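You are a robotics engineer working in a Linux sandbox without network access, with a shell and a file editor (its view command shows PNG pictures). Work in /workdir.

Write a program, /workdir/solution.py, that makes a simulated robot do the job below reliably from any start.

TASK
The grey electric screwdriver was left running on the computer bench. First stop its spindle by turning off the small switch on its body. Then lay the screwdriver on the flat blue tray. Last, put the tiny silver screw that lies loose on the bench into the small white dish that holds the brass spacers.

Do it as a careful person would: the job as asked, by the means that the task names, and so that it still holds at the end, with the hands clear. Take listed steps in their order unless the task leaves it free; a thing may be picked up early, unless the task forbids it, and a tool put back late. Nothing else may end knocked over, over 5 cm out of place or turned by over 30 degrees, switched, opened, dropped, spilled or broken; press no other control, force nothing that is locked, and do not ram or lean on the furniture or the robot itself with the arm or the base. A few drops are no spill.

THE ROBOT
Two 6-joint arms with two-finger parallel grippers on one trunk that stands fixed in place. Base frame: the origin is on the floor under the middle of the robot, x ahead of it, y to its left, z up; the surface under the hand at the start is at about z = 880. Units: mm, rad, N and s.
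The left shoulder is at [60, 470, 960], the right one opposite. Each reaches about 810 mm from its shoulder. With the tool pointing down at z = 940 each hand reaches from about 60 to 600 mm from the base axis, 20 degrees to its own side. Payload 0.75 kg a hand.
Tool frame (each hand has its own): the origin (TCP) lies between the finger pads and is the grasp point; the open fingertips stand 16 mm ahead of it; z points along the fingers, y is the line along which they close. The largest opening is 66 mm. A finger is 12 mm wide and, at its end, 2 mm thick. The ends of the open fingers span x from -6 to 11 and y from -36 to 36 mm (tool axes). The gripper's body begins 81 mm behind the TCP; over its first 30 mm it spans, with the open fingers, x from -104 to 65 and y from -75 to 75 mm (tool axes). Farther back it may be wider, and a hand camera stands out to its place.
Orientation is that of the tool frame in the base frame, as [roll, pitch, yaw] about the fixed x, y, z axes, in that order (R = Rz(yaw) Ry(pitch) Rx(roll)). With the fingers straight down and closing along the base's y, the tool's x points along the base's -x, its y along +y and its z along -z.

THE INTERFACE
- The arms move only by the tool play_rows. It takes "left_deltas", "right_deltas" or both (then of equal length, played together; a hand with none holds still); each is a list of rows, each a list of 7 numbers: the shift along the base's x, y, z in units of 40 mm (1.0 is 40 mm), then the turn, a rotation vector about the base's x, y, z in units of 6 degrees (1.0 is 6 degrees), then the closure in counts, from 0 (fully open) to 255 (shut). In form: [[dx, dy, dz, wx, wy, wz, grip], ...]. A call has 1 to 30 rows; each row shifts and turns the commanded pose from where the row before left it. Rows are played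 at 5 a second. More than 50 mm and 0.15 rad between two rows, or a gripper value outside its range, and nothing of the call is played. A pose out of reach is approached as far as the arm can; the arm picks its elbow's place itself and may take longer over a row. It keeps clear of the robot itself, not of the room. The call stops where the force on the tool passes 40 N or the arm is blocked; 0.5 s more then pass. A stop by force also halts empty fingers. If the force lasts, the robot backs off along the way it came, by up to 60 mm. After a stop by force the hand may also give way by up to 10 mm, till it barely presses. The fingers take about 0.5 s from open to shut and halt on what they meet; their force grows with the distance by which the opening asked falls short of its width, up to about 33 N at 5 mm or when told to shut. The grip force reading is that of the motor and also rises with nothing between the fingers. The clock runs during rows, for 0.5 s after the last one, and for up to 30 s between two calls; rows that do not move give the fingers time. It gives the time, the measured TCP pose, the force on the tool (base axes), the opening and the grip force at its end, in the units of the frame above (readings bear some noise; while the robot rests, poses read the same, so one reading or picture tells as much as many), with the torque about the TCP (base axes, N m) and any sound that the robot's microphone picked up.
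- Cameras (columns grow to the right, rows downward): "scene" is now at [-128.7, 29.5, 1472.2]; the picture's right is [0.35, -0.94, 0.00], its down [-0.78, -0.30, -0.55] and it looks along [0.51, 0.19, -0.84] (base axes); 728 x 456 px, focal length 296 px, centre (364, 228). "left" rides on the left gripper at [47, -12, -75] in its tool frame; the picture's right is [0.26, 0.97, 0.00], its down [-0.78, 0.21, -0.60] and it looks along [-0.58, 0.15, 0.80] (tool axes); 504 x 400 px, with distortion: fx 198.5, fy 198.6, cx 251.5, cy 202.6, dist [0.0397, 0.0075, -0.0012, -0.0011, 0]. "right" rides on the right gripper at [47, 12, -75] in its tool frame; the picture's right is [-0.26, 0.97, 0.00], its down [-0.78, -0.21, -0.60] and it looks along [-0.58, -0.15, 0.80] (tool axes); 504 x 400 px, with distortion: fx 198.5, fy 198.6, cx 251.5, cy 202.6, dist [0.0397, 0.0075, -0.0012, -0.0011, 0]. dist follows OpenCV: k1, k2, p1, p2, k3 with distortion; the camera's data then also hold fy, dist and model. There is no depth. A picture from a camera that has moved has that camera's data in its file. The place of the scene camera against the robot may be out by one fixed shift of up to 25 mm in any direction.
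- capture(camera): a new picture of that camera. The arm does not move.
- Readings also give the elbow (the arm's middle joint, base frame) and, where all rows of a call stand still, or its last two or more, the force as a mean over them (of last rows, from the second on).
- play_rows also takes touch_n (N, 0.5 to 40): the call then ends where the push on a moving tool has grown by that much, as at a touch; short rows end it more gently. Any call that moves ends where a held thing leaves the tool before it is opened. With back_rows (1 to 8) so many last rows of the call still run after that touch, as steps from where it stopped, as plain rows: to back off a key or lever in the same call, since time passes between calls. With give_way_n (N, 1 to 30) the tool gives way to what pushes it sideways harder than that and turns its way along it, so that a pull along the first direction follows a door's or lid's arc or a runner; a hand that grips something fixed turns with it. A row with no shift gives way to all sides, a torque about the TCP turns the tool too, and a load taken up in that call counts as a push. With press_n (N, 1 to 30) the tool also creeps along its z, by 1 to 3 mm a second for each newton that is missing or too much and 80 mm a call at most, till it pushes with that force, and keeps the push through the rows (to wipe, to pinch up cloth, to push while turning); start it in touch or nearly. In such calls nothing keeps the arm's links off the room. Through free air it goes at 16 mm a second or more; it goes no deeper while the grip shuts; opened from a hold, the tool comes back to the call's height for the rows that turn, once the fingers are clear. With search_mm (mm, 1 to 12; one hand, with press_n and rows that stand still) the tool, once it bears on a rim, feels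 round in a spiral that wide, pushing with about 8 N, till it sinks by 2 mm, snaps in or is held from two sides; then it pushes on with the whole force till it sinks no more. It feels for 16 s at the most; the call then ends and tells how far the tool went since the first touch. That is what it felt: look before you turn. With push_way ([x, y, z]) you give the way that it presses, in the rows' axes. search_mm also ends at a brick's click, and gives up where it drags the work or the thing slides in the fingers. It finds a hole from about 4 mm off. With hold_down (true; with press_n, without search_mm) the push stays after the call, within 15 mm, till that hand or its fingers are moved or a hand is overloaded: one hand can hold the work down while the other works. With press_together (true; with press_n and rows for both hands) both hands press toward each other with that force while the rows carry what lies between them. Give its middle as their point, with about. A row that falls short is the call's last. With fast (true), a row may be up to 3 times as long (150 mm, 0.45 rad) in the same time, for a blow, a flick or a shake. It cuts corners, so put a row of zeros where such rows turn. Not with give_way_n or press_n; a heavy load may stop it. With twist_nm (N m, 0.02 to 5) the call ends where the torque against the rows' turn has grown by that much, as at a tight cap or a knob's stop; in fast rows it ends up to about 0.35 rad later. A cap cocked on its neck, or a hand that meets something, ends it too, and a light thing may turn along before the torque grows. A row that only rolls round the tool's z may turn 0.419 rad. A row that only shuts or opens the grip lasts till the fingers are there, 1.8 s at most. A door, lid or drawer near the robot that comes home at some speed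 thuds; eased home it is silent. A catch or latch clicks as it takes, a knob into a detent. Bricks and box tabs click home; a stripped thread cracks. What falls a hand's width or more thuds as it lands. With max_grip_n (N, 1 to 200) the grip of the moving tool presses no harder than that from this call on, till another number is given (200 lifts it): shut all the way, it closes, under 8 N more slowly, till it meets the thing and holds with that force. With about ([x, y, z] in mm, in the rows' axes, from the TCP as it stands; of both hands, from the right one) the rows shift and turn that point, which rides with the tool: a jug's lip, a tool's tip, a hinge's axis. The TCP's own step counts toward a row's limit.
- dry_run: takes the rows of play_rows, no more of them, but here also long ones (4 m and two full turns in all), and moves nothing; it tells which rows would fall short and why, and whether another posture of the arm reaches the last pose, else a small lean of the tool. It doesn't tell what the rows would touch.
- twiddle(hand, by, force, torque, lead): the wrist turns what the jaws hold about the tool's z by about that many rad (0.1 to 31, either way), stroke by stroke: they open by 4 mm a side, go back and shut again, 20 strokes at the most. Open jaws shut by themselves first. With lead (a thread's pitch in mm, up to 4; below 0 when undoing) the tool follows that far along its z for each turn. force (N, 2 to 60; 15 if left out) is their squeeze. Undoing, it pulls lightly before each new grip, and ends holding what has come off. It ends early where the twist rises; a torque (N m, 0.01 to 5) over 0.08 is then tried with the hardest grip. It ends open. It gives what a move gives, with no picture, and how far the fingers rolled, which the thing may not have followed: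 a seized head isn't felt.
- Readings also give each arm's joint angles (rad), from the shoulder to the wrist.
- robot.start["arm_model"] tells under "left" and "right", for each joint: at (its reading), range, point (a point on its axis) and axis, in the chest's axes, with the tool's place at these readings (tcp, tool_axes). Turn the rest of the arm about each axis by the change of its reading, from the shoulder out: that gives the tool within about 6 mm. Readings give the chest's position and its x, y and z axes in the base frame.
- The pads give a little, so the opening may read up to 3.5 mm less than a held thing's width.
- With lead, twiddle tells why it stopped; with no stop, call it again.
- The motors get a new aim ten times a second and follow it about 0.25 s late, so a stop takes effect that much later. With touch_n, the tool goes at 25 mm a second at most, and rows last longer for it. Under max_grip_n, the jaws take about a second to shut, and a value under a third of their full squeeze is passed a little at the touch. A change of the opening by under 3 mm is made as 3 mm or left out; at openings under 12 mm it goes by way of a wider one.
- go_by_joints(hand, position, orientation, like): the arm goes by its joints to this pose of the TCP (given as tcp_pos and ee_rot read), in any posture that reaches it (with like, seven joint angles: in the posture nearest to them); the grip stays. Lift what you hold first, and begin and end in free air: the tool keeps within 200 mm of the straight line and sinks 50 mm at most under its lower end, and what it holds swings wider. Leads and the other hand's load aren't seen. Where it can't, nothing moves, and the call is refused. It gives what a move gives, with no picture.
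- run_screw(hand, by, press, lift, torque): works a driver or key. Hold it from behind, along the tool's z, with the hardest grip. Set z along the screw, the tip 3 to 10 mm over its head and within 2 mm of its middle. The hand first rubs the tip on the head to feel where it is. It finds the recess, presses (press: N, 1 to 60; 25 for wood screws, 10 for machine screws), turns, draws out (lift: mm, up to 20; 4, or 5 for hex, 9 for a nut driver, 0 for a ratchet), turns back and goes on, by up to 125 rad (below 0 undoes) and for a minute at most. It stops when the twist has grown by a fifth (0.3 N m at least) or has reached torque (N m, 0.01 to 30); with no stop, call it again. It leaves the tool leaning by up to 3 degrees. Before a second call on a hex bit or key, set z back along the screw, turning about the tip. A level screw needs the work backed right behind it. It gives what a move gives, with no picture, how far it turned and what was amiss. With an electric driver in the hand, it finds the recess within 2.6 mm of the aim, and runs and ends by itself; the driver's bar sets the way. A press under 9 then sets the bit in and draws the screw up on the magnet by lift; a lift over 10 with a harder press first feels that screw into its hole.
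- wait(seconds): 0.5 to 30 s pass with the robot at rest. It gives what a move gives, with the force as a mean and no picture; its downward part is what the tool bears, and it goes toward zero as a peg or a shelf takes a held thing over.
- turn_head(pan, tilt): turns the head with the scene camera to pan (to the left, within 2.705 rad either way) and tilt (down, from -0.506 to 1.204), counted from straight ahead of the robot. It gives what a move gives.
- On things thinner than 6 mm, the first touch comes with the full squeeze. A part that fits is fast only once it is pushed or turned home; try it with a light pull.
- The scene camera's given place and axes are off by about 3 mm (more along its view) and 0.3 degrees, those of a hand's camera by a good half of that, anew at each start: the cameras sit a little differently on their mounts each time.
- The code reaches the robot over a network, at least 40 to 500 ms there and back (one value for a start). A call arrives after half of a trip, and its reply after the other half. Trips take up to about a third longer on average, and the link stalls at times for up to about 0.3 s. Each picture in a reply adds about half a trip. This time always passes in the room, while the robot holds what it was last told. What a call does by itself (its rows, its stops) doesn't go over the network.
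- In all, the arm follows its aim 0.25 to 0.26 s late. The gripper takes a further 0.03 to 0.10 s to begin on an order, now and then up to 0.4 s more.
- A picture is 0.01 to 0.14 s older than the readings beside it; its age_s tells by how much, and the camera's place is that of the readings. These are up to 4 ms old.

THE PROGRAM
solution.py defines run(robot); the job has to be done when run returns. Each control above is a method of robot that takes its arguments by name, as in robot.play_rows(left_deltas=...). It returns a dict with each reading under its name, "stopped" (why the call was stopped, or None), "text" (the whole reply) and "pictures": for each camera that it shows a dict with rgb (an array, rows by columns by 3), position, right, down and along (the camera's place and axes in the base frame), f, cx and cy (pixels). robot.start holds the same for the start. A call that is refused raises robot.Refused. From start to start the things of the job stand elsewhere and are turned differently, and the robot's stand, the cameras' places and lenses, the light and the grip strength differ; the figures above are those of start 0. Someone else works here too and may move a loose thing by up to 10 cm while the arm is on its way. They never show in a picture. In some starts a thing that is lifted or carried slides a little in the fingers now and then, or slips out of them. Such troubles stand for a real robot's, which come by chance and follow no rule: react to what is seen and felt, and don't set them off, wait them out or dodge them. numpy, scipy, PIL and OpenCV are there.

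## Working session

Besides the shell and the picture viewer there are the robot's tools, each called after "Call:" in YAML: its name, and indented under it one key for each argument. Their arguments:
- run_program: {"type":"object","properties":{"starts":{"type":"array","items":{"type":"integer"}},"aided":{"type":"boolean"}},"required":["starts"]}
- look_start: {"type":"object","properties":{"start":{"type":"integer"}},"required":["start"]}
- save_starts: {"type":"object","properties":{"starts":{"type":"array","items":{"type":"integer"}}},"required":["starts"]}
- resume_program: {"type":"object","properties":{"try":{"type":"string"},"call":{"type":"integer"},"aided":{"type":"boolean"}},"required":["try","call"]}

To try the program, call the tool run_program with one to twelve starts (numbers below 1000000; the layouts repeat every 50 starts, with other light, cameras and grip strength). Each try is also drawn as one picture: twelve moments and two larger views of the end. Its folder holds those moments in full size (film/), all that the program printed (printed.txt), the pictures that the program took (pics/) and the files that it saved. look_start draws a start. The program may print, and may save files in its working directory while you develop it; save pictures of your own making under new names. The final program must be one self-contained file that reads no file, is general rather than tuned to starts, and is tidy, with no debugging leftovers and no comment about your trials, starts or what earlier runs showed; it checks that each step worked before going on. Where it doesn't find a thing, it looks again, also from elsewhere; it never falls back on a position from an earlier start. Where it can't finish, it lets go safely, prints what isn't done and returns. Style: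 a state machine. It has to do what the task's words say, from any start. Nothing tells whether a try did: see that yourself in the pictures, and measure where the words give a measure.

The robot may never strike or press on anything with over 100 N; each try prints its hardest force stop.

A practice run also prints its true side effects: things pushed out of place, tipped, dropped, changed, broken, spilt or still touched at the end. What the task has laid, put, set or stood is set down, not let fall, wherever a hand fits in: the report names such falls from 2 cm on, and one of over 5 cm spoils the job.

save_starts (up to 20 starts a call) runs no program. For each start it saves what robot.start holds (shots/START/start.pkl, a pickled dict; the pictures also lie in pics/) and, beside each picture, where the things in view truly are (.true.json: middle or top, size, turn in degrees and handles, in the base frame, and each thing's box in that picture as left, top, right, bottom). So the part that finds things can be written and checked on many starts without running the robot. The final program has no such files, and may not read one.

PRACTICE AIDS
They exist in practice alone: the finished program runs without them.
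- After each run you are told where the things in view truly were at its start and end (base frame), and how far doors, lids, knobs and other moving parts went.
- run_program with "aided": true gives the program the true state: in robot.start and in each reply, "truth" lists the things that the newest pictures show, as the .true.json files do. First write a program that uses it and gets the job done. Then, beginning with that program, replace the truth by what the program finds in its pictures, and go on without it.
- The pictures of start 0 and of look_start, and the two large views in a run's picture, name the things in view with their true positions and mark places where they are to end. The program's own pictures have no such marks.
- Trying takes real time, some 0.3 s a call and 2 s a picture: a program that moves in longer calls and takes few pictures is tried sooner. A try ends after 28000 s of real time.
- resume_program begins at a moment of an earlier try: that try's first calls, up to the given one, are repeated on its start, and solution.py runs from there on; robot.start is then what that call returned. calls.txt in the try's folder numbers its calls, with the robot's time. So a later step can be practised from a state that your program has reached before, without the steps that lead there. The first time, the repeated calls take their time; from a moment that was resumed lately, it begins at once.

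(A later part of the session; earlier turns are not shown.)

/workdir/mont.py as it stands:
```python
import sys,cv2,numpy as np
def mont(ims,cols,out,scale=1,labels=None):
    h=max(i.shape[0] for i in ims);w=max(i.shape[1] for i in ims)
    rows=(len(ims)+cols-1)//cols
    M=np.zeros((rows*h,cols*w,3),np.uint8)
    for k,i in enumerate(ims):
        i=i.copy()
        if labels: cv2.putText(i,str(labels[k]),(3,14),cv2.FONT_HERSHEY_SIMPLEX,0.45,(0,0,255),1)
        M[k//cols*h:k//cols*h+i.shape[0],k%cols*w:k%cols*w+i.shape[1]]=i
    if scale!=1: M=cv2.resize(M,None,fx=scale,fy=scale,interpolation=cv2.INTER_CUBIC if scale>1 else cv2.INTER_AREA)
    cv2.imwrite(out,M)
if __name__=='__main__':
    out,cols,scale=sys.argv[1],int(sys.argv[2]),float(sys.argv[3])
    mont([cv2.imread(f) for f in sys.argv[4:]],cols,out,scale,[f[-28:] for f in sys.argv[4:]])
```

```bash
cd /workdir && cat src/b_arm.py src/c_plan.py
```

```text
# ---------------------------------------------------------------- the arms

class Trouble(Exception):
    """A step did not go as planned; the job takes stock and goes on from there."""


def hand_pose(pos, yaw, lean=(0.0, 0.0)):
    """Fingers down, camera on the side away from yaw; the hand then leans by the flat vector lean."""
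    return Pose(pos, turn([-lean[1], lean[0], 0]) @ turn(yaw * UP) @ np.diag([-1.0, 1.0, -1.0]))


def tips_at(pos, yaw, lean=(0.0, 0.0)):
    return hand_pose(pos, yaw, lean) @ Pose(-TIP)


def yaw_and_lean(rot):
    back = -rot[:, 2]
    lean = back[:2] / np.sinc(np.arccos(np.clip(back[2], -1, 1)) / np.pi)
    upright = turn([lean[1], -lean[0], 0]) @ rot
    return np.arctan2(-upright[1, 0], -upright[0, 0]), lean


def backed(pose, distance):
    """The hand's pose drawn back along its fingers."""
    return pose.shifted(-distance * pose.rot[:, 2])


class Rig:
    """The robot, its latest readings and the number of clicks that it has heard."""

    def __init__(self, robot):
        self.robot, self.readings, self.clicks = robot, robot.start, 0

    def call(self, control, **arguments):
        try:
            self.readings = getattr(self.robot, control)(**arguments)
        except self.robot.Refused as refusal:
            raise Trouble(f"a move was refused: {refusal}")
        self.clicks += "click" in str(self.readings.get("heard"))
        return self.readings["stopped"]

    def look(self, camera, shift=0.0):
        return View(self.robot.capture(camera=camera)["pictures"][camera], shift)


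class Arm:
    """One arm. Its joints are soft, so every move is reckoned from where the hand has got to."""

    def __init__(self, rig, side):
        self.rig, self.side, self.closure = rig, side, 0.0
        outward = 1 if side == "left" else -1
        self.shoulder = np.add(rig.readings["chest position"], [60, 470 * outward, 0])
        self.rest = hand_pose([280, 420 * outward, BENCH + 270], 0.0)
        self.square_yaw = -0.26 * outward           # the hand's picture then lies square to the bench
        fingers = fit(View(rig.readings["pictures"][side]), OPEN_FINGERS, self.pose, (3, 3, 3, 1e-3, 1e-3, 1e-3), 12)
        self.mount_error = fingers.inverse()(self.pose.pos) if fingers else np.zeros(3)

    @property
    def pose(self):
        readings = self.rig.readings
        return Pose(readings[self.side + "_tcp_pos"],
                    Rotation.from_euler("xyz", readings[self.side + "_ee_rot"]).as_matrix())

    @property
    def opening(self):
        return self.rig.readings[self.side + "_opening"]

    @property
    def push(self):
        return self.rig.readings[self.side + "_force"][2]

    def look(self):
        return self.rig.look(self.side, self.pose.rot @ self.mount_error)

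    def bearing(self, points):
        away = points - self.shoulder
        return np.arctan2(away[..., 1], away[..., 0])

    def strain(self, pos, rot):
        """How awkward it is to have the TCP at pos (one point or many); infinite out of reach."""
        wrist = pos - WRIST * rot[:, 2]
        stretch = np.linalg.norm(wrist - self.shoulder, axis=-1)
        roll = abs(wrap(yaw_and_lean(rot)[0] - self.bearing(wrist)))
        cost = (np.maximum(stretch - 530, 0) / 20) ** 2 + np.maximum(roll - 2.4, 0) * 3
        return np.where((stretch < 580) & (stretch > 250) & (roll < 2.95), cost, np.inf)

    def play(self, shifts, turns=None, **options):
        turns = np.zeros_like(shifts) if turns is None else turns
        rows = np.c_[np.divide(shifts, 40), np.degrees(turns) / 6, np.full(len(shifts), self.closure)]
        for first in range(0, len(rows), 30):
            stopped = self.rig.call("play_rows", **{self.side + "_deltas": rows[first:first + 30].tolist()}, **options)
            if stopped:
                raise Trouble(f"the {self.side} arm stopped: {stopped}")

    def move(self, goal, within=None, stride=30.0):
        """Go straight to the pose; then, if asked, creep on till the readings are within so many mm."""
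        ends = []
        for pose in (self.pose, goal):
            yaw, lean = yaw_and_lean(pose.rot)
            bearing = self.bearing(backed(pose, WRIST).pos)
            ends.append(np.r_[pose.pos, bearing + wrap(yaw - bearing), lean])
        way = ends[1] - ends[0]
        count = int(max(np.linalg.norm(way[:3]) / stride, (abs(way[3]) + np.linalg.norm(way[4:])) / 0.13)) + 1
        path = [hand_pose(at[:3], at[3], at[4:]) for at in np.linspace(*ends, count + 1)]
        self.play(np.diff([pose.pos for pose in path], axis=0),
                  [turn_vector(after.rot @ before.rot.T) for before, after in zip(path, path[1:])])
        for _ in range(10 if within else 0):
            error = goal.pos - self.pose.pos
            if np.linalg.norm(error) < within:
                break
            if np.linalg.norm(error) > 35:
                raise Trouble(f"the {self.side} arm fell short")
            self.play([error])

    def lift(self, height, within=None):
        self.move(self.pose.shifted(height * UP), within, stride=15)

    def set_jaws(self, opening):
        self.closure = 255 * (1 - opening / 66)
        self.play(np.zeros((1, 3)))

    def touch_down(self, goal):
        """Sink towards the pose in small steps until the hand stops following, then ease off to a bare touch."""
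        self.move(goal.shifted(14 * UP), stride=10)
        friction = self.push
        for _ in range(30):
            start = self.pose.pos
            self.play([[*np.clip(0.6 * (goal.pos - start)[:2], -1.5, 1.5), -2]])
            sunk = start[2] - self.pose.pos[2]
            TD.append("%.1f/%.0f" % (self.pose.pos[2] - goal.pos[2], self.push))  # DBG
            if sunk > 1.2:
                friction = max(friction, self.push)
            elif self.push > min(friction + (5 if sunk < 0.35 else 14), 26):
                break
        else:
            raise Trouble(f"the {self.side} hand found no surface")
        for _ in range(6):
            if self.push > friction:
                self.play([1.5 * UP])
        print("   down", " ".join(TD[-5:]), self.pose.pos - goal.pos, self.push); TD.clear()  # DBG

    def let_go(self, opening):
        self.set_jaws(opening)
        self.lift(45)

    def park(self):
        if np.linalg.norm(self.pose.pos - self.rest.pos) > 25:
            if self.pose.pos[2] < BENCH + 100:
                self.move(backed(self.pose, min(BENCH + 120 - self.pose.pos[2], 80)), stride=20)
            self.move(self.rest, stride=40)


# ---------------------------------------------------------------- planning for the screwdriver

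GRIP_POINT = np.array([-20.0, 0.0, 7.0])        # the TCP on the screwdriver, near its middle of mass
FOOTPRINT = np.array([[x, y, 0] for x in (-92, 50) for y in (-13, 13)] + [[93, 0, 0]], float)
SPINE = np.array([[x, 0, 0] for x in range(-80, 81, 20)], float)
ROLLS = (0.0, -0.15, 0.15, -0.3, 0.3)
SWITCH_GRIPS = [hand_pose(GRIP_POINT, 0.0, (pitch, 0)) for pitch in (0.25, 0.12, 0.0)]
CARRY_GRIPS = [hand_pose(GRIP_POINT, yaw, (pitch, 0))
               for yaw in (0.0, np.pi) for pitch in (0.0, 0.2, -0.2, 0.4, -0.4, 0.6, -0.6)]
PUSH = hand_pose([-66, -4, 34.5], 0.0, (-0.98, 0))      # the other hand, its fingers astride the toggle
WATCH = PUSH.shifted([-22, 0, 24])
CLEARANCE = 44.0                                # under what is carried


def rolled(angle):
    return Pose([0, 0, 0], turn([angle, 0, 0]))


def grip_cost(arm, spots, rot, grip, roll):
    """The cost of holding the screwdriver so, with its origin at the spots and turned by rot."""
    hand = Pose([0, 0, 0], rot) @ rolled(roll) @ grip
    pitch = np.linalg.norm(yaw_and_lean(grip.rot)[1])
    return arm.strain(spots + hand.pos, hand.rot) + 20 * roll ** 2 + 25 * max(pitch - 0.25, 0) ** 2


def cheapest(options):
    """Of (cost, ...) options, the cheapest that can be done, or None."""
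    best = min(filter(None, options), key=lambda option: option[0], default=None)
    return best if best and np.isfinite(best[0]) else None


def plan_lay(arm, grip, tray):
    """(cost, the screwdriver's pose) for laying it well inside the tray, or None."""
    spots = grid((-120, 121, -60, 61), 0.0, 10.0).reshape(-1, 3)
    reach = np.vstack([FOOTPRINT, GRIP_POINT + [0, 22, 0], GRIP_POINT - [0, 22, 0]])
    options = []
    for yaw in EVERY_WAY[::3]:
        corners = spots[:, None] + reach @ turn(yaw * UP).T
        margin = (np.array([146, 91]) - abs(corners[..., :2])).min((1, 2))
        if margin.max() < 14:
            continue
        places, rot = tray(spots[margin >= 14]) + 10 * UP, tray.rot @ turn(yaw * UP)
        overhang = np.maximum(tray.pos[0] - 30 - (places + rot @ GRIP_POINT)[:, 0], 0)
        tightness = ((np.maximum(45 - margin[margin >= 14], 0) / 15) ** 2 + (overhang / 10) ** 2
                     + flat_distance(places, tray.pos) / 200)
        twist = 0.3 * abs(wrap(yaw_and_lean(rot @ grip.rot)[0] - yaw_and_lean(arm.pose.rot)[0]))
        for roll in ROLLS:
            cost = grip_cost(arm, places, rot, grip, roll) + tightness + twist
            options.append((cost.min(), Pose(places[cost.argmin()], rot) @ rolled(roll)))
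    return cheapest(options)


def plan_pick(arms, grips, driver, then=lambda arm, grip: (0,)):
    """(cost, arm, grip, roll) for taking the screwdriver so that the next step can be done, or None."""
    options = []
    for arm in arms:
        for rank, grip in enumerate(grips):
            pick = cheapest([(grip_cost(arm, driver.pos, driver.rot, grip, roll), roll) for roll in ROLLS])
            sequel = pick and then(arm, grip)
            if sequel:
                options.append((pick[0] + sequel[0] + 2 * rank / len(grips), arm, grip, pick[1]))
    return cheapest(options)


def plan_showing(holder, pusher, grip, free):
    """(cost, the screwdriver's pose) for holding its rear end towards the other arm, or None."""
    held = holder.pose @ grip.inverse()
    spots = grid((260, 421, -300, 301), held.pos[2], 16.0).reshape(-1, 3)
    options = []
    for yaw in EVERY_WAY:
        rot, facing = turn(yaw * UP), spots[abs(wrap(pusher.bearing(spots) - yaw)) < 0.1]
        if len(facing):
            stretch = np.linalg.norm(facing + rot @ backed(PUSH, WRIST).pos - pusher.shoulder, axis=1)
            cost = (grip_cost(holder, facing, rot, grip, 0.0) + ((stretch - 525) / 25) ** 2
                    + np.maximum(35 - free.room(facing, rot), 0) / 10 + flat_distance(facing, held.pos) / 100)
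            options.append((cost.min(), Pose(facing[cost.argmin()], rot)))
    return cheapest(options)


def plan_pass(holder, grip, takers, free):
    """(cost, the screwdriver's pose) on bare bench where one of the (cost, arm, grip) can take it, or None."""
    spots = grid((240, 481, -300, 401), BENCH + 13, 12.0).reshape(-1, 3)
    options = []
    for yaw in EVERY_WAY[::2]:
        rot = turn(yaw * UP)
        room = free.room(spots, rot)
        taking = [cost + grip_cost(arm, spots, rot, new_grip, 0.0) for cost, arm, new_grip in takers]
        cost = (grip_cost(holder, spots, rot, grip, 0.0) + np.min(taking, 0, initial=np.inf)
                + np.where(room > 28, np.maximum(55 - room, 0) / 6, np.inf) + flat_distance(spots, holder.pose.pos) / 200)
        options.append((cost.min(), Pose(spots[cost.argmin()], rot)))
    return cheapest(options)


class FreeSpace:
    """How far each place is from anything but bare bench top, once the screwdriver is lifted."""
    STEP = 4.0

    def __init__(self, view, driver, tray, dish):
        points = grid(WORK_AREA, BENCH, self.STEP)
        bare = (view.at("bench", points) > 0.5) | (abs(driver.inverse()(points)[..., :2]) < [120, 40]).all(-1)
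        specks = [(pose, (10, 6)) for _, pose in find_screws(view, WORK_AREA, step=1.2)]
        for pose, half in [(tray, (150, 95)), (dish, (50, 35))] + specks:
            bare &= (abs(pose.inverse()(points)[..., :2]) > half).any(-1)
        self.corner = points[0, 0, :2]
        self.distance = cv2.distanceTransform(bare.astype(np.uint8), cv2.DIST_L2, 5) * self.STEP

    def room(self, spots, rot):
        """The least room round the screwdriver's axis at each of these spots."""
        cells = ((spots[:, None] + SPINE @ rot.T)[..., :2] - self.corner) / self.STEP
        return View.sample(self.distance, cells[..., ::-1]).min(1)


# ---------------------------------------------------------------- planning for the screw

HEAD_GRIP = 4.0                                 # from the screw's middle towards its head
PINCHES = [tips_at([0, 0, -SCREW_AXIS], yaw, (pitch, 0)) for pitch in (0.0, 0.15, -0.15, 0.3, -0.3, 0.45, -0.45)
           for yaw in (0.0, np.pi)]
LOOKOUTS = [np.array([x, y, BENCH + 115.0]) for y in (240, 420, 60, -120, -300) for x in (245, 335, 425)]


def plan_reach(arm, point, yaw):
    """(cost, the hand's pose) for having the fingertips at the point, as upright as the reach allows, or None."""
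    poses = [(lean, tips_at(point, yaw, -lean * heading(arm.bearing(point)))) for lean in np.arange(0, 0.7, 0.05)]
    return cheapest([(arm.strain(pose.pos, pose.rot) + 12 * lean ** 2, pose) for lean, pose in poses])


def plan_pinch(arm, screw):
    """(cost, the hand's pose on the screw) with the fingers on either side of it, or None."""
    options = []
    for pinch in PINCHES:
        for roll in (0.0, -0.1, 0.1, -0.2, 0.2):
            hand = screw @ rolled(roll) @ pinch
            yaw, lean = yaw_and_lean(hand.rot)
            twist = abs(wrap(yaw - yaw_and_lean(arm.pose.rot)[0]))
            cost = arm.strain(hand.pos, hand.rot) + 20 * lean @ lean + 60 * roll ** 2 + 0.5 * twist
            options.append((cost, rolled(roll) @ pinch))
    return cheapest(options)


def plan_gap(view, screw):
    """(cost, the fingers' shift on the screw, their opening) that keeps them off its neighbours."""
    options = []
    for opening in (24, 20, 16):
        swept = grid((-8, 8.1, -opening / 2 - 6, opening / 2 + 6.1), 0.0, 1.0)
        for along in (HEAD_GRIP, HEAD_GRIP - 2, HEAD_GRIP - 4, HEAD_GRIP - 6):
            for aside in (0, -2, 2):
                points = swept + [along, aside, 0]
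                crowd = (clutter(view, screw(points)) & (abs(points[..., 1]) > 6)).mean()
                cost = 100 * crowd + (HEAD_GRIP - along) / 2 + (24 - opening + 2 * abs(aside)) / 4
                options.append((cost, np.array([along, aside, 0]), opening))
    return cheapest(options)


def plan_drop(arm, view, dish):
    """(cost, the hand's pose on the dish) for setting the screw down clear of the spacers and the wall."""
    step = 1.0
    floor = grid((-50, 50.1, -35, 35.1), 0.0, step)
    free = (view.at("brass", dish(floor)) < 0.5) & (view.at("robot", dish(floor), 1.0) < 0.5)
    free &= (abs(floor[..., :2]) < [48, 33]).all(-1)
    room = cv2.distanceTransform(free.astype(np.uint8), cv2.DIST_L2, 5) * step
    spots = grid((-36, 37, -22, 23), DISH_FLOOR, 2.0).reshape(-1, 3)
    footprint = np.array([[x, y, 0] for x in (-5, 0, 5) for y in (-10, 0, 10)] + [[-13, 0, 0], [13, 0, 0]])
    options = []
    for twist in np.arange(-0.75, 0.8, 0.25):
        plan = plan_reach(arm, dish.pos, arm.bearing(dish.pos) + twist)
        if plan:
            rot = dish.rot.T @ plan[1].rot
            cells = ((spots[:, None] + footprint @ rot.T)[..., :2] - floor[0, 0, :2]) / step
            least = View.sample(room, cells[..., ::-1]).min(1) - flat_distance(spots, [0, 0]) / 20
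            options.append((abs(twist) - least.max(), Pose(spots[least.argmax()], rot) @ Pose(-TIP)))
    return cheapest(options)
```

```bash
cd /workdir && cat src/d_job.py src/z_debug.py
```

```text
# ---------------------------------------------------------------- the job

HEAD_POSES = ((0.15, 0.87), (0.5, 0.95), (-0.3, 0.9), (0.15, 0.65))
MOST_STEPS, MOST_TROUBLES = 150, 20


def need(found, complaint):
    if not found:
        raise Trouble(complaint)
    return found


class Job:
    """A state machine: each state does one step, checks it, and returns the next state."""

    def __init__(self, robot):
        self.rig = Rig(robot)
        self.arms = [Arm(self.rig, side) for side in ("left", "right")]
        self.scene_shift = np.zeros(3)      # puts the scene camera right, as the hands have found it
        self.floor = BENCH                  # the bench top, as the hands have found it
        self.driver = self.tray = self.dish = self.screw = self.free = None
        self.holder = None                  # the arm that holds something
        self.grip = None                    # that hand's pose on the screwdriver
        self.can_switch = False             # whether that grip leaves the toggle free
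        self.flips, self.push_height = 0, 0.0
        self.searches, self.false_screws = 0, []
        self.switched_off = self.set_down = self.laid = self.screw_taken = self.screw_in = False

    def run(self):
        state, troubles = self.survey, 0
        for _ in range(MOST_STEPS):
            print("STATE", state.__name__, self.rig.readings["clock"])  # DBG
            try:
                state = state()
            except Trouble as trouble:
                print("Trouble:", trouble)
                state, troubles = self.recover, troubles + 1
            if not state:
                return print("Done: the screwdriver is off and on the tray, the screw is in the dish.")
            if troubles > MOST_TROUBLES:
                break
        self.give_up()

    def other(self, arm):
        return self.arms[arm is self.arms[0]]

    def still_holding(self):
        return self.holder and self.holder.opening > (15 if self.grip else 1.2)

    def locate(self, view, thing):
        """A thing's pose on the bench by the scene camera, or None."""
        rough = search(view, thing)
        fine = rough and fit(view, thing, rough, (10, 10, 8, 1e-3, 1e-3, 0.1))
        if not fine:
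            return rough
        ray = fine.pos - view.camera.pos
        return fine.shifted(ray * (rough.pos[2] - fine.pos[2]) / ray[2])

    def glance(self, thing):
        return self.locate(self.rig.look("scene", self.scene_shift), thing)

    # ---- taking stock

    def survey(self):
        for arm in self.arms:
            arm.park()
        found = [None] * 3
        for pan, tilt in HEAD_POSES:
            self.rig.call("turn_head", pan=pan, tilt=tilt)
            view = self.rig.look("scene", self.scene_shift)
            found = [pose or self.locate(view, thing) for pose, thing in zip(found, (DRIVER, TRAY, DISH))]
            if all(found):
                break
        need(all(found), "the screwdriver, the tray or the dish is not in sight")
        self.driver, self.tray, self.dish = found
        corners = (self.tray.inverse() @ self.driver)(FOOTPRINT)
        self.laid = self.switched_off and self.set_down and (abs(corners[:, :2]) < [147, 92]).all()
        self.laid = self.laid or MODE == "screw"  # DBG
        if not self.laid:
            self.free = FreeSpace(view, *found)
            return self.take_driver
        if self.screw_in:
            return None
        return self.check_dish if self.screw_taken else self.seek_screw

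    def recover(self):
        if self.still_holding():
            self.other(self.holder).park()
            self.holder.lift(max(self.floor + CLEARANCE - self.holder.pose(TIP)[2], 0))
            return self.go_on_with_driver if self.grip else self.place_screw
        self.holder = self.grip = None
        for arm in self.arms:
            arm.set_jaws(min(arm.opening + 16, 66))
        return self.survey

    def give_up(self):
        try:
            if self.still_holding():
                arm = self.holder
                self.other(arm).park()
                arm.touch_down(arm.pose.shifted((self.floor + 14 - arm.pose(TIP)[2]) * UP))
                arm.let_go(arm.opening + 16)
            for arm in self.arms:
                arm.park()
        except Trouble as trouble:
            print("Trouble:", trouble)
        steps = {"switching the screwdriver off": self.switched_off, "laying it on the tray": self.laid,
                 "putting the screw into the dish": self.screw_in}
        print("Not done:", ", ".join(step for step, done in steps.items() if not done))

    # ---- the screwdriver

    @property
    def model(self):
        return DRIVER_OFF if self.switched_off else DRIVER

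    @property
    def held(self):
        return self.holder.pose @ self.grip.inverse()

    def take_driver(self):
        if self.switched_off:
            plan = plan_pick(self.arms, CARRY_GRIPS, self.driver, lambda arm, grip: plan_lay(arm, grip, self.tray))
        else:
            plan = plan_pick(self.arms, SWITCH_GRIPS, self.driver)
        _, arm, grip, roll = need(plan or plan_pick(self.arms, CARRY_GRIPS, self.driver), "the screwdriver is out of reach")
        print("   pick", arm.side, plan and round(plan[0], 1), yaw_and_lean(grip.rot), roll)  # DBG
        grasp = rolled(roll) @ grip
        arm.set_jaws(66)
        hover = backed(self.driver @ grasp, 110)
        arm.move(hover.shifted([-50, 0, 30]))
        arm.move(hover)
        view = arm.look()
        rough = search(view, self.model, around(self.driver.pos, 200), self.driver.yaw + np.radians(np.arange(-30, 31, 5)))
        driver = rough and fit(view, self.model, rough, (15, 15, 10, 0.06, 0.06, 0.08), 20)
        need(driver and flat_distance(driver.pos, self.driver.pos) < 50, "the screwdriver is not where it was")
        unmoved = fit(self.rig.look("scene", self.scene_shift), self.model, self.driver, (1, 1, 1, 0.01, 0.01, 0.01))
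        print("   unmoved", bool(unmoved), fit.info)  # DBG
        for distance, within in ((60, 4), (32, 2)):
            arm.move(backed(driver @ grasp, distance), within)
            before, driver = driver, fit(arm.look(), self.model, driver, (8, 8, 8, 0.04, 0.04, 0.05), 20, GRIP_POINT)
            print("   fit", driver and driver.pos - before.pos, driver and round(np.degrees(driver.tilt)), fit.info)  # DBG
            need(driver and flat_distance(driver.pos, before.pos) < 12, "the screwdriver has moved")
            arm.set_jaws(40)
        if unmoved:
            self.scene_shift[:2] += (driver.pos - self.driver.pos)[:2]
        self.floor = driver(GRIP_POINT)[2] - GRIP_POINT[2] - 13
        for distance in (14, 0):
            arm.move(backed(driver @ grasp, distance), within=1.5, stride=10)
        grip_taken = rolled(-roll) @ driver.inverse() @ arm.pose
        self.set_down = False
        arm.set_jaws(0)
        print("   grip", arm.opening, grip_taken.pos, self.scene_shift, round(self.floor))  # DBG
        need(21 < arm.opening < 30, "the fingers missed the screwdriver")
        self.holder, self.grip, self.can_switch = arm, grip_taken, grip in SWITCH_GRIPS
        self.flips, self.push_height = 0, 0.0
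        arm.lift(CLEARANCE, within=3)
        return self.go_on_with_driver

    def look_at_held(self):
        """Look through the holding hand's camera: note how the screwdriver sits and how its toggle leans."""
        need(self.still_holding(), "the screwdriver slipped out")
        view = self.holder.look()
        seen = (fit(view, self.model, self.held, (4, 1, 3, 0.004, 0.08, 0.01), 0, GRIP_POINT)
                or fit(view, self.model, self.held, (10, 2, 8, 0.05, 0.2, 0.05), 20, GRIP_POINT))
        print("   held", seen and (self.held.inverse() @ seen)(GRIP_POINT) - GRIP_POINT, seen and np.degrees(turn_vector(self.held.rot.T @ seen.rot)), fit.info, "lean %.2f" % toggle_lean(view, seen or self.held))  # DBG
        if seen:
            self.grip = seen.inverse() @ self.holder.pose
        if self.can_switch:
            lean = toggle_lean(view, self.held)
            self.switched_off = lean < -0.1 or self.switched_off and lean < 0.15
        return view

    def carry(self, driver):
        """Bring the screwdriver, low over the bench, to above this pose."""
        arm = self.holder
        goal = Pose([*driver.pos[:2], self.floor + 13 + CLEARANCE], driver.rot) @ self.grip
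        if arm.pose.pos[0] > goal.pos[0] + 40:
            arm.move(arm.pose.shifted([goal.pos[0] - arm.pose.pos[0], 0, 0]), stride=18)
        arm.move(goal, within=4, stride=18)

    def go_on_with_driver(self):
        self.look_at_held()
        if self.switched_off:
            return self.lay_driver
        return self.show_switch if self.can_switch and self.flips < 5 else self.pass_driver

    def show_switch(self):
        pusher = self.other(self.holder)
        _, place = need(plan_showing(self.holder, pusher, self.grip, self.free), "the hands cannot meet")
        print("   show", round(_, 1), place.pos, round(np.degrees(place.yaw)))  # DBG
        self.carry(place)
        self.look_at_held()
        pusher.set_jaws(44)
        pusher.move(self.held @ WATCH.shifted([-30, 0, 60]), stride=35)
        return self.flip_switch

    def flip_switch(self):
        """Set the other hand's fingers astride the toggle and sweep them sideways until it clicks."""
        holder, pusher, driver = self.holder, self.other(self.holder), self.held
        self.flips += 1
        for stance, within, reach in ((WATCH, 5, 44), (WATCH, 2.5, 12), (PUSH.shifted([-6, 0, 10]), 2, 8)):
            pusher.move(driver @ stance, within, stride=20)
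            before = driver  # DBG
            driver = fit(pusher.look(), DRIVER, driver, (10, 10, 10, 0.05, 0.05, 0.05), reach, TOGGLE_ON.pos)
            print("   air", fit.info, driver and (before.inverse()(driver(TOGGLE_ON.pos)) - TOGGLE_ON.pos, np.degrees(turn_vector(before.rot.T @ driver.rot))))  # DBG
            need(driver, "the switch is not in sight")
        in_holder, push = holder.pose.inverse() @ driver, PUSH.shifted(self.push_height * UP)
        pusher.move(driver @ push, within=1.5, stride=12)
        clicks, swept = self.rig.clicks, False
        for _ in range(12 + 4 * self.flips):
            driver = holder.pose @ in_holder
            off = push.pos - driver.inverse()(pusher.pose.pos)
            swept = off[1] > 24
            TD.append("%.0f,%.0f/%.0f" % (off[1], -off[2], (driver.rot.T @ self.rig.readings[pusher.side + "_force"])[1]))  # DBG
            if swept or self.rig.clicks > clicks:
                break
            pusher.play([driver.rot @ [0.7 * off[0], -4, 0.7 * off[2]]])
        print("   sweep", " ".join(TD), holder.opening); TD.clear()  # DBG
        self.push_height += -2.5 if swept else 2.0
        pusher.move(driver @ WATCH, stride=12)
        self.look_at_held()
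        if not self.switched_off and self.flips < 5:
            return self.flip_switch
        pusher.move(driver @ WATCH.shifted([-30, 0, 60]))
        pusher.park()
        return self.go_on_with_driver

    def set_driver_down(self, driver):
        arm = self.holder
        self.carry(driver)
        arm.touch_down(driver @ self.grip)
        need(self.still_holding(), "the screwdriver slipped out")
        self.holder = self.grip = None
        self.set_down = self.switched_off
        arm.let_go(38)
        return self.survey

    def lay_driver(self):
        self.tray = self.glance(TRAY) or self.tray
        plan = plan_lay(self.holder, self.grip, self.tray)
        if not plan:
            return self.pass_driver
        print("   lay", round(plan[0], 1), plan[1].pos, round(np.degrees(plan[1].yaw)), round(np.degrees(plan[1].tilt)))  # DBG
        self.carry(plan[1])
        tray = fit(self.look_at_held(), TRAY, self.tray, (15, 15, 6, 0.05, 0.05, 0.05), 50)
        print("   tray", tray and tray.pos - self.tray.pos, fit.info)  # DBG
        tray = tray or fit(self.rig.look("scene", self.scene_shift), TRAY, self.tray, (3, 3, 3, 1e-3, 1e-3, 0.02))
        need(tray, "the tray is not under the hand")
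        need(self.switched_off, "the switch is on again")
        return self.set_driver_down(tray @ self.tray.inverse() @ plan[1])

    def pass_driver(self):
        """Put the screwdriver down on bare bench where the next step can take it."""
        if self.switched_off:
            takers = [(plan[0], arm, grip) for arm in self.arms for grip in CARRY_GRIPS
                      for plan in [plan_lay(arm, grip, self.tray)] if plan]
        else:
            takers = [(0, arm, grip) for arm in self.arms for grip in SWITCH_GRIPS]
        _, place = need(plan_pass(self.holder, self.grip, takers, self.free), "there is no room to change hands")
        print("   pass", round(_, 1), place.pos, round(np.degrees(place.yaw)))  # DBG
        return self.set_driver_down(place.shifted((self.floor - BENCH) * UP))

    # ---- the screw

    def seek_screw(self):
        """Fly a hand's camera over the bench, from where the screw was last seen, until it shows."""
        start = self.screw.pos if self.screw else LOOKOUTS[0]
        stagger = self.searches % 2 * np.array([30, -60, 0])
        for spot in sorted(LOOKOUTS, key=lambda spot: np.linalg.norm((spot - start) * [1, 2, 0])):
            _, pose, arm = cheapest([plan and (*plan, arm) for arm in self.arms
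                                     for plan in [plan_reach(arm, spot + stagger, arm.square_yaw)]])
            self.other(arm).park()
            arm.set_jaws(66)
            arm.move(pose, stride=40)
            for score, screw in find_screws(arm.look(), around(spot, 220), self.floor, step=0.8):
                print("   lookout", spot[:2], round(float(score), 2), screw.pos[:2])  # DBG
                if score > 0.35 and all(flat_distance(screw.pos, false) > 15 for false in self.false_screws):
                    self.screw = screw
                    return self.take_screw
        self.searches, self.false_screws = self.searches + 1, []
        raise Trouble("the screw is not in sight")

    def see_screw(self, view, reach, least=0.35):
        """The screw where it is seen near its last place, or None."""
        for score, screw in find_screws(view, around(self.screw.pos, reach + 25), self.floor):
            print("   see", round(float(score), 2), (screw.pos - self.screw.pos)[:2], round(np.degrees(wrap(screw.yaw - self.screw.yaw))))  # DBG
            if score > least and flat_distance(screw.pos, self.screw.pos) < reach:
                return screw
        return None

    def pinch(self, arm, shift=(HEAD_GRIP, 0, 0)):
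        return self.screw @ need(plan_pinch(arm, self.screw), "the screw is out of reach")[1].shifted(shift)

    def take_screw(self):
        plans = [(plan_pinch(arm, self.screw), plan_reach(arm, self.dish.pos, 0.0), arm) for arm in self.arms]
        _, arm = need(cheapest([pinch and reach and (pinch[0] + reach[0], arm) for pinch, reach, arm in plans]),
                      "the screw is out of reach")
        self.other(arm).park()
        arm.set_jaws(66)
        confirmed = False
        for height, within in ((85, None), (48, 4)):
            arm.move(self.pinch(arm).shifted(height * UP), within, stride=25)
            view = arm.look()
            seen = self.see_screw(view, 25) or self.see_screw(view, 120, least=0.5)
            if seen:
                before, self.screw, confirmed = self.screw, seen, True
                if flat_distance(seen.pos, before.pos) > 25:
                    return self.take_screw
        if not confirmed:
            self.false_screws.append(self.screw.pos)
            raise Trouble("the screw is not where it seemed to be")
        _, shift, opening = plan_gap(view, self.screw)
        print("   gap", round(_, 1), shift, opening)  # DBG
        arm.set_jaws(opening)
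        arm.move(self.pinch(arm, shift).shifted(28 * UP), within=2, stride=15)
        seen = self.see_screw(arm.look(), 8, least=0.5)
        self.screw = Pose(seen.pos, self.screw.rot) if seen else self.screw
        arm.touch_down(self.pinch(arm, shift))
        self.floor = arm.pose(TIP)[2]
        arm.look()  # DBG
        arm.set_jaws(0)
        print("   pinch", arm.opening, round(self.floor, 1))  # DBG
        need(1.2 < arm.opening < 9, "the fingers missed the screw")
        self.holder, self.screw_taken = arm, True
        arm.lift(CLEARANCE - 6, within=4)
        if self.see_screw(arm.look(), 6, least=0.5):
            arm.touch_down(self.pinch(arm, shift))
            self.holder = None
            raise Trouble("the screw is still on the bench")
        return self.place_screw

    def hover_over_dish(self, arm, height):
        """Bring the dish into the hand's view: its pose, and the view."""
        dish = self.dish = self.glance(DISH) or self.dish
        bearing = arm.bearing(dish.pos)
        spot = dish.pos + 25 * heading(bearing) + (self.floor + height - dish.pos[2]) * UP
        arm.move(need(plan_reach(arm, spot, bearing), "the dish is out of reach")[1], within=5, stride=18)
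        view = arm.look()
        seen = fit(view, DISH, dish, (15, 15, 6, 0.06, 0.06, 0.1), 50)
        print("   dish", seen and seen.pos - dish.pos, fit.info)  # DBG
        return need(seen, "the dish is not under the hand"), view

    def place_screw(self):
        arm = self.holder
        dish, view = self.hover_over_dish(arm, CLEARANCE - 2)
        _, drop = need(plan_drop(arm, view, dish), "the dish is out of reach")
        print("   drop", round(_, 1), drop(TIP))  # DBG
        for _ in range(2):
            arm.move((dish @ drop).shifted(28 * UP), within=2, stride=12)
            dish = need(fit(arm.look(), DISH, dish, (4, 4, 3, 0.02, 0.02, 0.03)), "the dish has moved")
        arm.touch_down(dish @ drop)
        self.holder, self.screw = None, Pose(dish.pos)
        arm.let_go(13)
        return self.check_dish

    def check_dish(self):
        nearest = min(self.arms, key=lambda arm: flat_distance(arm.pose.pos, self.dish.pos))
        arm = nearest if plan_reach(nearest, self.dish.pos + [40, 0, 70], 0.0) else self.other(nearest)
        self.other(arm).park()
        arm.set_jaws(66)
        dish, view = self.hover_over_dish(arm, 70)
        print("   steel", steel_in_dish(view, dish))  # DBG
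        self.screw_in = steel_in_dish(view, dish) > 35
        return self.survey if self.screw_in else self.seek_screw


def run(robot):
    Job(robot).run()


# ======== development only
import pickle as _pickle, traceback as _tb
np.set_printoptions(precision=1, suppress=True, linewidth=200, legacy='1.25')
_LOG = []; _P = [None]
class _Proxy:
    def __init__(s, r): s.r = r; s.start = r.start; s.Refused = r.Refused; s.last = r.start; s.n = 0; s.truth = {}
    def __getattr__(s, name):
        def f(**k):
            out = getattr(s.r, name)(**k); s.n += 1
            if name == 'capture':
                c = k['camera']
                for t in out.get('truth') or []: s.truth[t['name']] = t
                _LOG.append(dict(tag='/'.join([f.name for f in _tb.extract_stack()[::-1] if f.name not in ('f', 'look')][:2]), n=s.n, side=c, pic=out['pictures'][c], truth=out.get('truth'), read={k: v for k, v in s.last.items() if k not in ('truth', 'pictures', 'arm_model')}))
            else:
                s.last = out
                if out.get('heard'): print('   heard', out['heard'], 'call', s.n)
                if out.get('stopped'): print('   stopped', out['stopped'], 'call', s.n)
            return out
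        return f
MODE = "all"; TD = []
_run = run
def run(robot):
    _P[0] = p = _Proxy(robot)
    try: _run(p)
    finally:
        print('calls', p.n, 'pics', len(_LOG), 'clock', p.last['clock'])
        _pickle.dump(_LOG, open('log.pkl', 'wb'))
import builtins as _b
def print(*a):
    line = ' '.join(map(str, a))
    with open('dbg.txt', 'a') as f: f.write(line + '\n')
    if not line.startswith(('   ', 'STATE')): _b.print(line[:150])
```

```bash
cd /workdir && head -70 runs/015_start12/dbg.txt; ls runs/015_start12; cat sl.py
```

```text
STATE survey 0.0
STATE take_driver 5.8
   pick left None (-0.0, array([-0.4, -0. ])) 0.3
   unmoved False (21, 35, 45)
   fit [-0.3 -0.8  1.8] 1 (114, 137, 163)
   fit None None (91, 165, 200)
Trouble: the screwdriver has moved
STATE recover 18.5
STATE survey 21.4
STATE take_driver 28.0
   pick left None (-0.0, array([-0.4, -0. ])) 0.3
   unmoved True (24, 35, 45)
   fit [-0.  -1.   1.7] 1 (122, 150, 169)
   fit None None (89, 162, 202)
Trouble: the screwdriver has moved
STATE recover 47.2
STATE survey 50.2
STATE take_driver 56.6
   pick left None (-0.0, array([-0.4, -0. ])) 0.3
   unmoved True (22, 36, 45)
   fit [-0.6 -0.5  2. ] 1 (115, 141, 170)
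   fit [-0.1  1.4  0.8] 1 (108, 146, 213)
   stopped stopped in row 1 (left hand): the force on the tool passed its limit at 49 N (the readings are from after the stop); the commanded pose is now the measured one call 73
Trouble: the left arm stopped: stopped in row 1 (left hand): the force on the tool passed its limit at 49 N (the readings are from after the stop); the commanded pose is now the measured one
STATE recover 86.0
STATE survey 88.3
STATE take_driver 94.9
   pick left None (-0.0, array([-0.4, -0. ])) 0.3
   unmoved True (25, 36, 45)
   fit [0.2 0.6 1.2] 1 (117, 146, 168)
   fit [-0.4  1.6  1. ] 1 (107, 144, 211)
   stopped stopped in row 1 (left hand): the force on the tool passed its limit at 46 N (the readings are from after the stop); the commanded pose is now the measured one call 101
Trouble: the left arm stopped: stopped in row 1 (left hand): the force on the tool passed its limit at 46 N (the readings are from after the stop); the commanded pose is now the measured one
STATE recover 119.0
STATE survey 120.8
STATE take_driver 127.5
   pick left None (-0.0, array([-0.4, -0. ])) 0.3
   unmoved True (23, 33, 45)
   fit [-0.4  1.4  1.4] 1 (108, 132, 171)
   fit [0.3 0.7 0.5] 1 (109, 144, 214)
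   stopped stopped in row 1 (left hand): the force on the tool passed its limit at 45 N (the readings are from after the stop); the commanded pose is now the measured one call 131
Trouble: the left arm stopped: stopped in row 1 (left hand): the force on the tool passed its limit at 45 N (the readings are from after the stop); the commanded pose is now the measured one
STATE recover 153.3
STATE survey 155.6
STATE take_driver 162.3
   pick left None (-0.0, array([-0.4, -0. ])) 0.3
   unmoved True (22, 31, 45)
   fit [-0.2  1.1  0.6] 1 (123, 142, 171)
   fit [-0.1  0.4  0.6] 1 (104, 146, 213)
   stopped stopped in row 1 (left hand): the force on the tool passed its limit at 43 N (the readings are from after the stop); the commanded pose is now the measured one call 163
Trouble: the left arm stopped: stopped in row 1 (left hand): the force on the tool passed its limit at 43 N (the readings are from after the stop); the commanded pose is now the measured one
STATE recover 189.9
STATE survey 192.2
STATE take_driver 198.9
   pick left None (-0.0, array([-0.4, -0. ])) 0.3
   unmoved True (21, 33, 45)
   fit [0.  0.5 0.5] 1 (116, 140, 166)
   fit None None (96, 167, 198)
Trouble: the screwdriver has moved
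STATE recover 211.3
STATE survey 214.3
STATE take_driver 220.9
   pick left None (-0.0, array([-0.4, -0. ])) 0.3
   unmoved True (22, 31, 45)
   fit [0.5 0.6 1. ] 1 (120, 145, 168)
   fit None None (95, 166, 199)
Trouble: the screwdriver has moved
STATE recover 240.3
STATE survey 243.3
STATE take_driver 249.8
calls.txt
dbg.txt
film
film.png
log.pkl
pics
printed.txt
solution.py
import pickle,sys,glob,cv2
from mont import mont
def rd(d): return sorted(glob.glob(f'runs/{d}') or glob.glob(f'runs/{d}*'))[-1] if not d.startswith('s') else sorted(glob.glob(f'runs/*_start{d[1:]}'))[-1]
def load(d): return pickle.load(open(rd(d)+'/log.pkl','rb'))
if __name__=='__main__':
    d,sel,cols,sc=sys.argv[1],sys.argv[2],int(sys.argv[3]),float(sys.argv[4]);ims=[];lab=[]
    for dd in d.split(','):
      for i,e in enumerate(load(dd)):
        if sel=='all' or (sel=='hand' and e['side']!='scene') or str(i) in sel.split(',') or any(t in e['tag'] for t in sel.split(',') if not t.isdigit()):
            ims.append(e['pic']['rgb'][:,:,::-1]);lab.append(f"{dd} {i} {e['tag']} n{e['n']}")
    mont(ims,cols,'v/a.png',sc,lab)
```

```bash
cd /workdir && grep -n -B12 -A5 -E "Trouble" runs/015_start4/dbg.txt; echo ------; grep -n -B14 -A25 -E "Trouble" runs/015_start6/dbg.txt
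```

```text
15-   air (89, 104, 111) (array([ 1.8,  1. , -0.5]), array([-0.8,  0.8, -1. ]))
16-   air (101, 122, 137) (array([ 0.7, -1. ,  2.2]), array([-0.6, -0.8, -0.3]))
17-   heard click call 54
18-   sweep -1,0/-1 5,-1/-2 6,-1/1 6,-1/4 6,-1/5 6,-2/6 6,-2/8 7,-3/8 7,-3/10 7,-3/10 16,-2/8 25.3
19-   held [-0.2 -0.1  0. ] [ 0.  -0.6  0.6] (174, 220, 289) lean -0.47
20-STATE go_on_with_driver 65.8
21-   held [-0.1 -0.1  0.1] [-0.  -0.2 -0. ] (208, 231, 288) lean -0.41
22-STATE lay_driver 65.8
23-   lay 12.0 [391.4 -71.  897. ] -169 17
24-   held [ 0.7 -1.2  0.8] [-0.  -0.3 -0.1] (191, 217, 291) lean -0.56
25-   tray [-4.4 -2.9  3.3] (139, 146, 400)
26-   stopped stopped in row 1 (left hand): the force on the tool passed its limit at 40 N (the readings are from after the stop); the commanded pose is now the measured one call 64
27:Trouble: the left arm stopped: stopped in row 1 (left hand): the force on the tool passed its limit at 40 N (the readings are from after the stop); the commanded pose is now the measured one
28-STATE recover 76.8
29-STATE go_on_with_driver 77.9
30-   held [ 0.2 -0.4  0.5] [-0.  -0.8 -0.1] (192, 221, 293) lean -0.58
31-STATE lay_driver 77.9
32-   lay 11.7 [383.6 -71.6 897. ] 176 17
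------
48-   held None None (112, 187, 272) lean -0.41
49-STATE lay_driver 205.5
50-   lay 0.1 [ 393.8 -171.4  897. ] 167 0
51-   held None None (106, 195, 278) lean -0.41
52-   tray [ 4.1 -1.1  0.4] (125, 130, 400)
53-   down 6.3/5 5.5/5 4.2/5 3.4/11 3.3/14 [0.5 0.3 3.4] 3.2
54-STATE survey 226.5
55-STATE seek_screw 234.3
56-   lookout [245. 240.] 0.81 [207.5 153.2]
57-STATE take_screw 238.7
58-   see 0.81 [-5.6  1.9] -4
59-   gap 0.0 [4. 0. 0.] 24
60-   down -1.0/6 -2.8/6 -4.9/7 -6.3/10 -6.4/17 [-0.   0.1 -6.3] 6.1
61-   pinch 0.0 881.8
62:Trouble: the fingers missed the screw
63-STATE recover 263.6
64-STATE survey 265.6
65-STATE seek_screw 270.6
66-   lookout [245. 240.] 0.49 [250.6  74.2]
67-STATE take_screw 275.2
68-   see 0.82 [-3.4  9.4] -9
69-   see 0.78 [0.5 1.9] 2
70-   gap 0.0 [4. 0. 0.] 24
71-   see 0.61 [0.4 0.4] 3
72-   down 1.5/7 -0.2/10 -0.3/12 -0.3/15 -0.2/19 [ 0.1  0.2 -0.1] 8.8
73-   pinch 6.6 881.7
74-STATE place_screw 301.7
75-   dish [ -0.5 -11.3   1.5] (121, 156, 180)
76-   drop -7.3 [-10.  12.  -3.]
77-   down 5.5/7 3.5/7 2.0/7 1.0/10 0.7/13 [ 0.4 -0.3  0.7] 3.7
78-STATE check_dish 335.8
79-   dish [ -1.8 -12.4   2.7] (126, 135, 150)
80-   steel 111.75
81-STATE survey 340.7
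82-Done: the screwdriver is off and on the tray, the screw is in the dish.
83-calls 336 pics 49 clock 345.6
```

```bash
cd /workdir && python3 sl.py 015_start12 0,1,2,3,4,11,12,13,14 3 1.0 && sed -n 55,80p runs/015_start12/calls.txt | cut -c1-260; cat runs/015_start6/dbg.txt | head -60
```

```text
55 70.4 s play_rows
56 71.2 s play_rows
57 72.1 s play_rows
58 73.0 s play_rows
59 73.8 s play_rows
60 74.1 s capture
61 75.0 s play_rows
62 76.1 s play_rows
63 76.9 s play_rows
64 77.8 s play_rows
65 78.9 s play_rows
66 79.7 s play_rows
67 80.6 s play_rows
68 81.5 s play_rows
69 82.3 s play_rows
70 83.2 s play_rows
71 84.0 s play_rows
72 84.9 s play_rows
73 86.0 s play_rows
74 87.5 s play_rows
75 88.3 s play_rows
76 89.7 s play_rows
77 93.8 s play_rows
78 94.9 s turn_head
79 95.1 s capture
80 98.5 s play_rows
STATE survey 0.0
STATE take_driver 6.3
   pick left 0.0 (-0.0, array([ 0.3, -0. ])) 0.0
   unmoved True (47, 52, 52)
   fit [ 0.2  4.8 -0.7] 4 (132, 139, 171)
   fit [ 0.9  2.  -0.7] 4 (157, 183, 207)
   grip 25.7 [-20.6  -1.    6.4] [  4.6 -19.8   0. ] 882
STATE go_on_with_driver 41.5
   held [3.  1.2 0.5] [ 0.   0.4 -0.4] (137, 218, 286) lean 0.55
STATE show_switch 41.5
   show 1.3 [420.  164.  941.3] 65
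   held [-0.3 -0.2  2.6] [0.1 1.5 0.4] (180, 226, 292) lean 0.41
STATE flip_switch 49.4
   air (85, 99, 114) (array([ 8. ,  0.2, -3.2]), array([ 2.7, -4.3, -3.2]))
   air (88, 105, 118) (array([-0.2, -0.8,  0.6]), array([ 0.6, -0.2, -0.6]))
   air (99, 108, 133) (array([-1.3, -1. ,  0.5]), array([ 0.3,  0.3, -0.1]))
   heard click call 71
   sweep -1,-1/2 3,-0/4 7,0/4 7,0/5 9,0/5 9,0/5 9,0/6 10,0/5 10,-0/8 11,-1/11 22,1/11 25.7
   held [-5.   0.1  1. ] [  0.1 -17.3   0.4] (167, 216, 295) lean -0.40
STATE go_on_with_driver 76.0
   held [-1.1 -0.6 -1.4] [-0.  -2.4 -0.2] (184, 247, 293) lean -0.37
STATE lay_driver 76.0
STATE pass_driver 76.0
   pass 3.6 [312. -12. 893.] 180
   down -6.2/6 -7.4/9 -7.5/10 -7.6/12 -7.8/16 [ 0.7 -0.1 -7.7] 7.4
STATE survey 111.0
STATE take_driver 121.0
   pick right 0.2 (-0.0, array([ 0.2, -0. ])) 0.0
   unmoved False (22, 51, 52)
   fit [-0.5 -2.1  0.8] 1 (149, 163, 164)
   fit [ 0.4 -0.5  1.8] 1 (162, 190, 208)
   grip 25.7 [-21.1   0.6   6.8] [  4.6 -19.8   0. ] 878
STATE go_on_with_driver 147.8
   held [-0.1  0.2  1. ] [-0.   0.5 -0.3] (153, 211, 273) lean -0.43
STATE lay_driver 147.8
   lay 0.0 [ 316.8 -180.7  897. ] 180 0
   held [0.3 0.1 0.3] [-0.  -0.5  0.3] (146, 205, 276) lean -0.38
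   tray [0.1 7.  0.5] (97, 135, 400)
   down 3.1/6 0.9/6 0.2/7 -0.2/15 -0.1/16 [ 0.7  1.1 -0. ] 4.0
STATE survey 171.2
STATE take_driver 180.5
   pick right 0.0 (-0.0, array([-0., -0.])) 0.0
   unmoved True (53, 57, 57)
   fit [ 0.2 -0.5 -4.6] 4 (111, 147, 162)
   fit [ 0.5 -1.  -2.8] 2 (136, 176, 207)
   grip 25.7 [-19.9   0.    7.7] [ 1.  -9.4  0. ] 888
STATE go_on_with_driver 205.5
   held None None (112, 187, 272) lean -0.41
STATE lay_driver 205.5
   lay 0.1 [ 393.8 -171.4  897. ] 167 0
   held None None (106, 195, 278) lean -0.41
   tray [ 4.1 -1.1  0.4] (125, 130, 400)
   down 6.3/5 5.5/5 4.2/5 3.4/11 3.3/14 [0.5 0.3 3.4] 3.2
STATE survey 226.5
STATE seek_screw 234.3
   lookout [245. 240.] 0.81 [207.5 153.2]
STATE take_screw 238.7
   see 0.81 [-5.6  1.9] -4
   gap 0.0 [4. 0. 0.] 24
   down -1.0/6 -2.8/6 -4.9/7 -6.3/10 -6.4/17 [-0.   0.1 -6.3] 6.1
```

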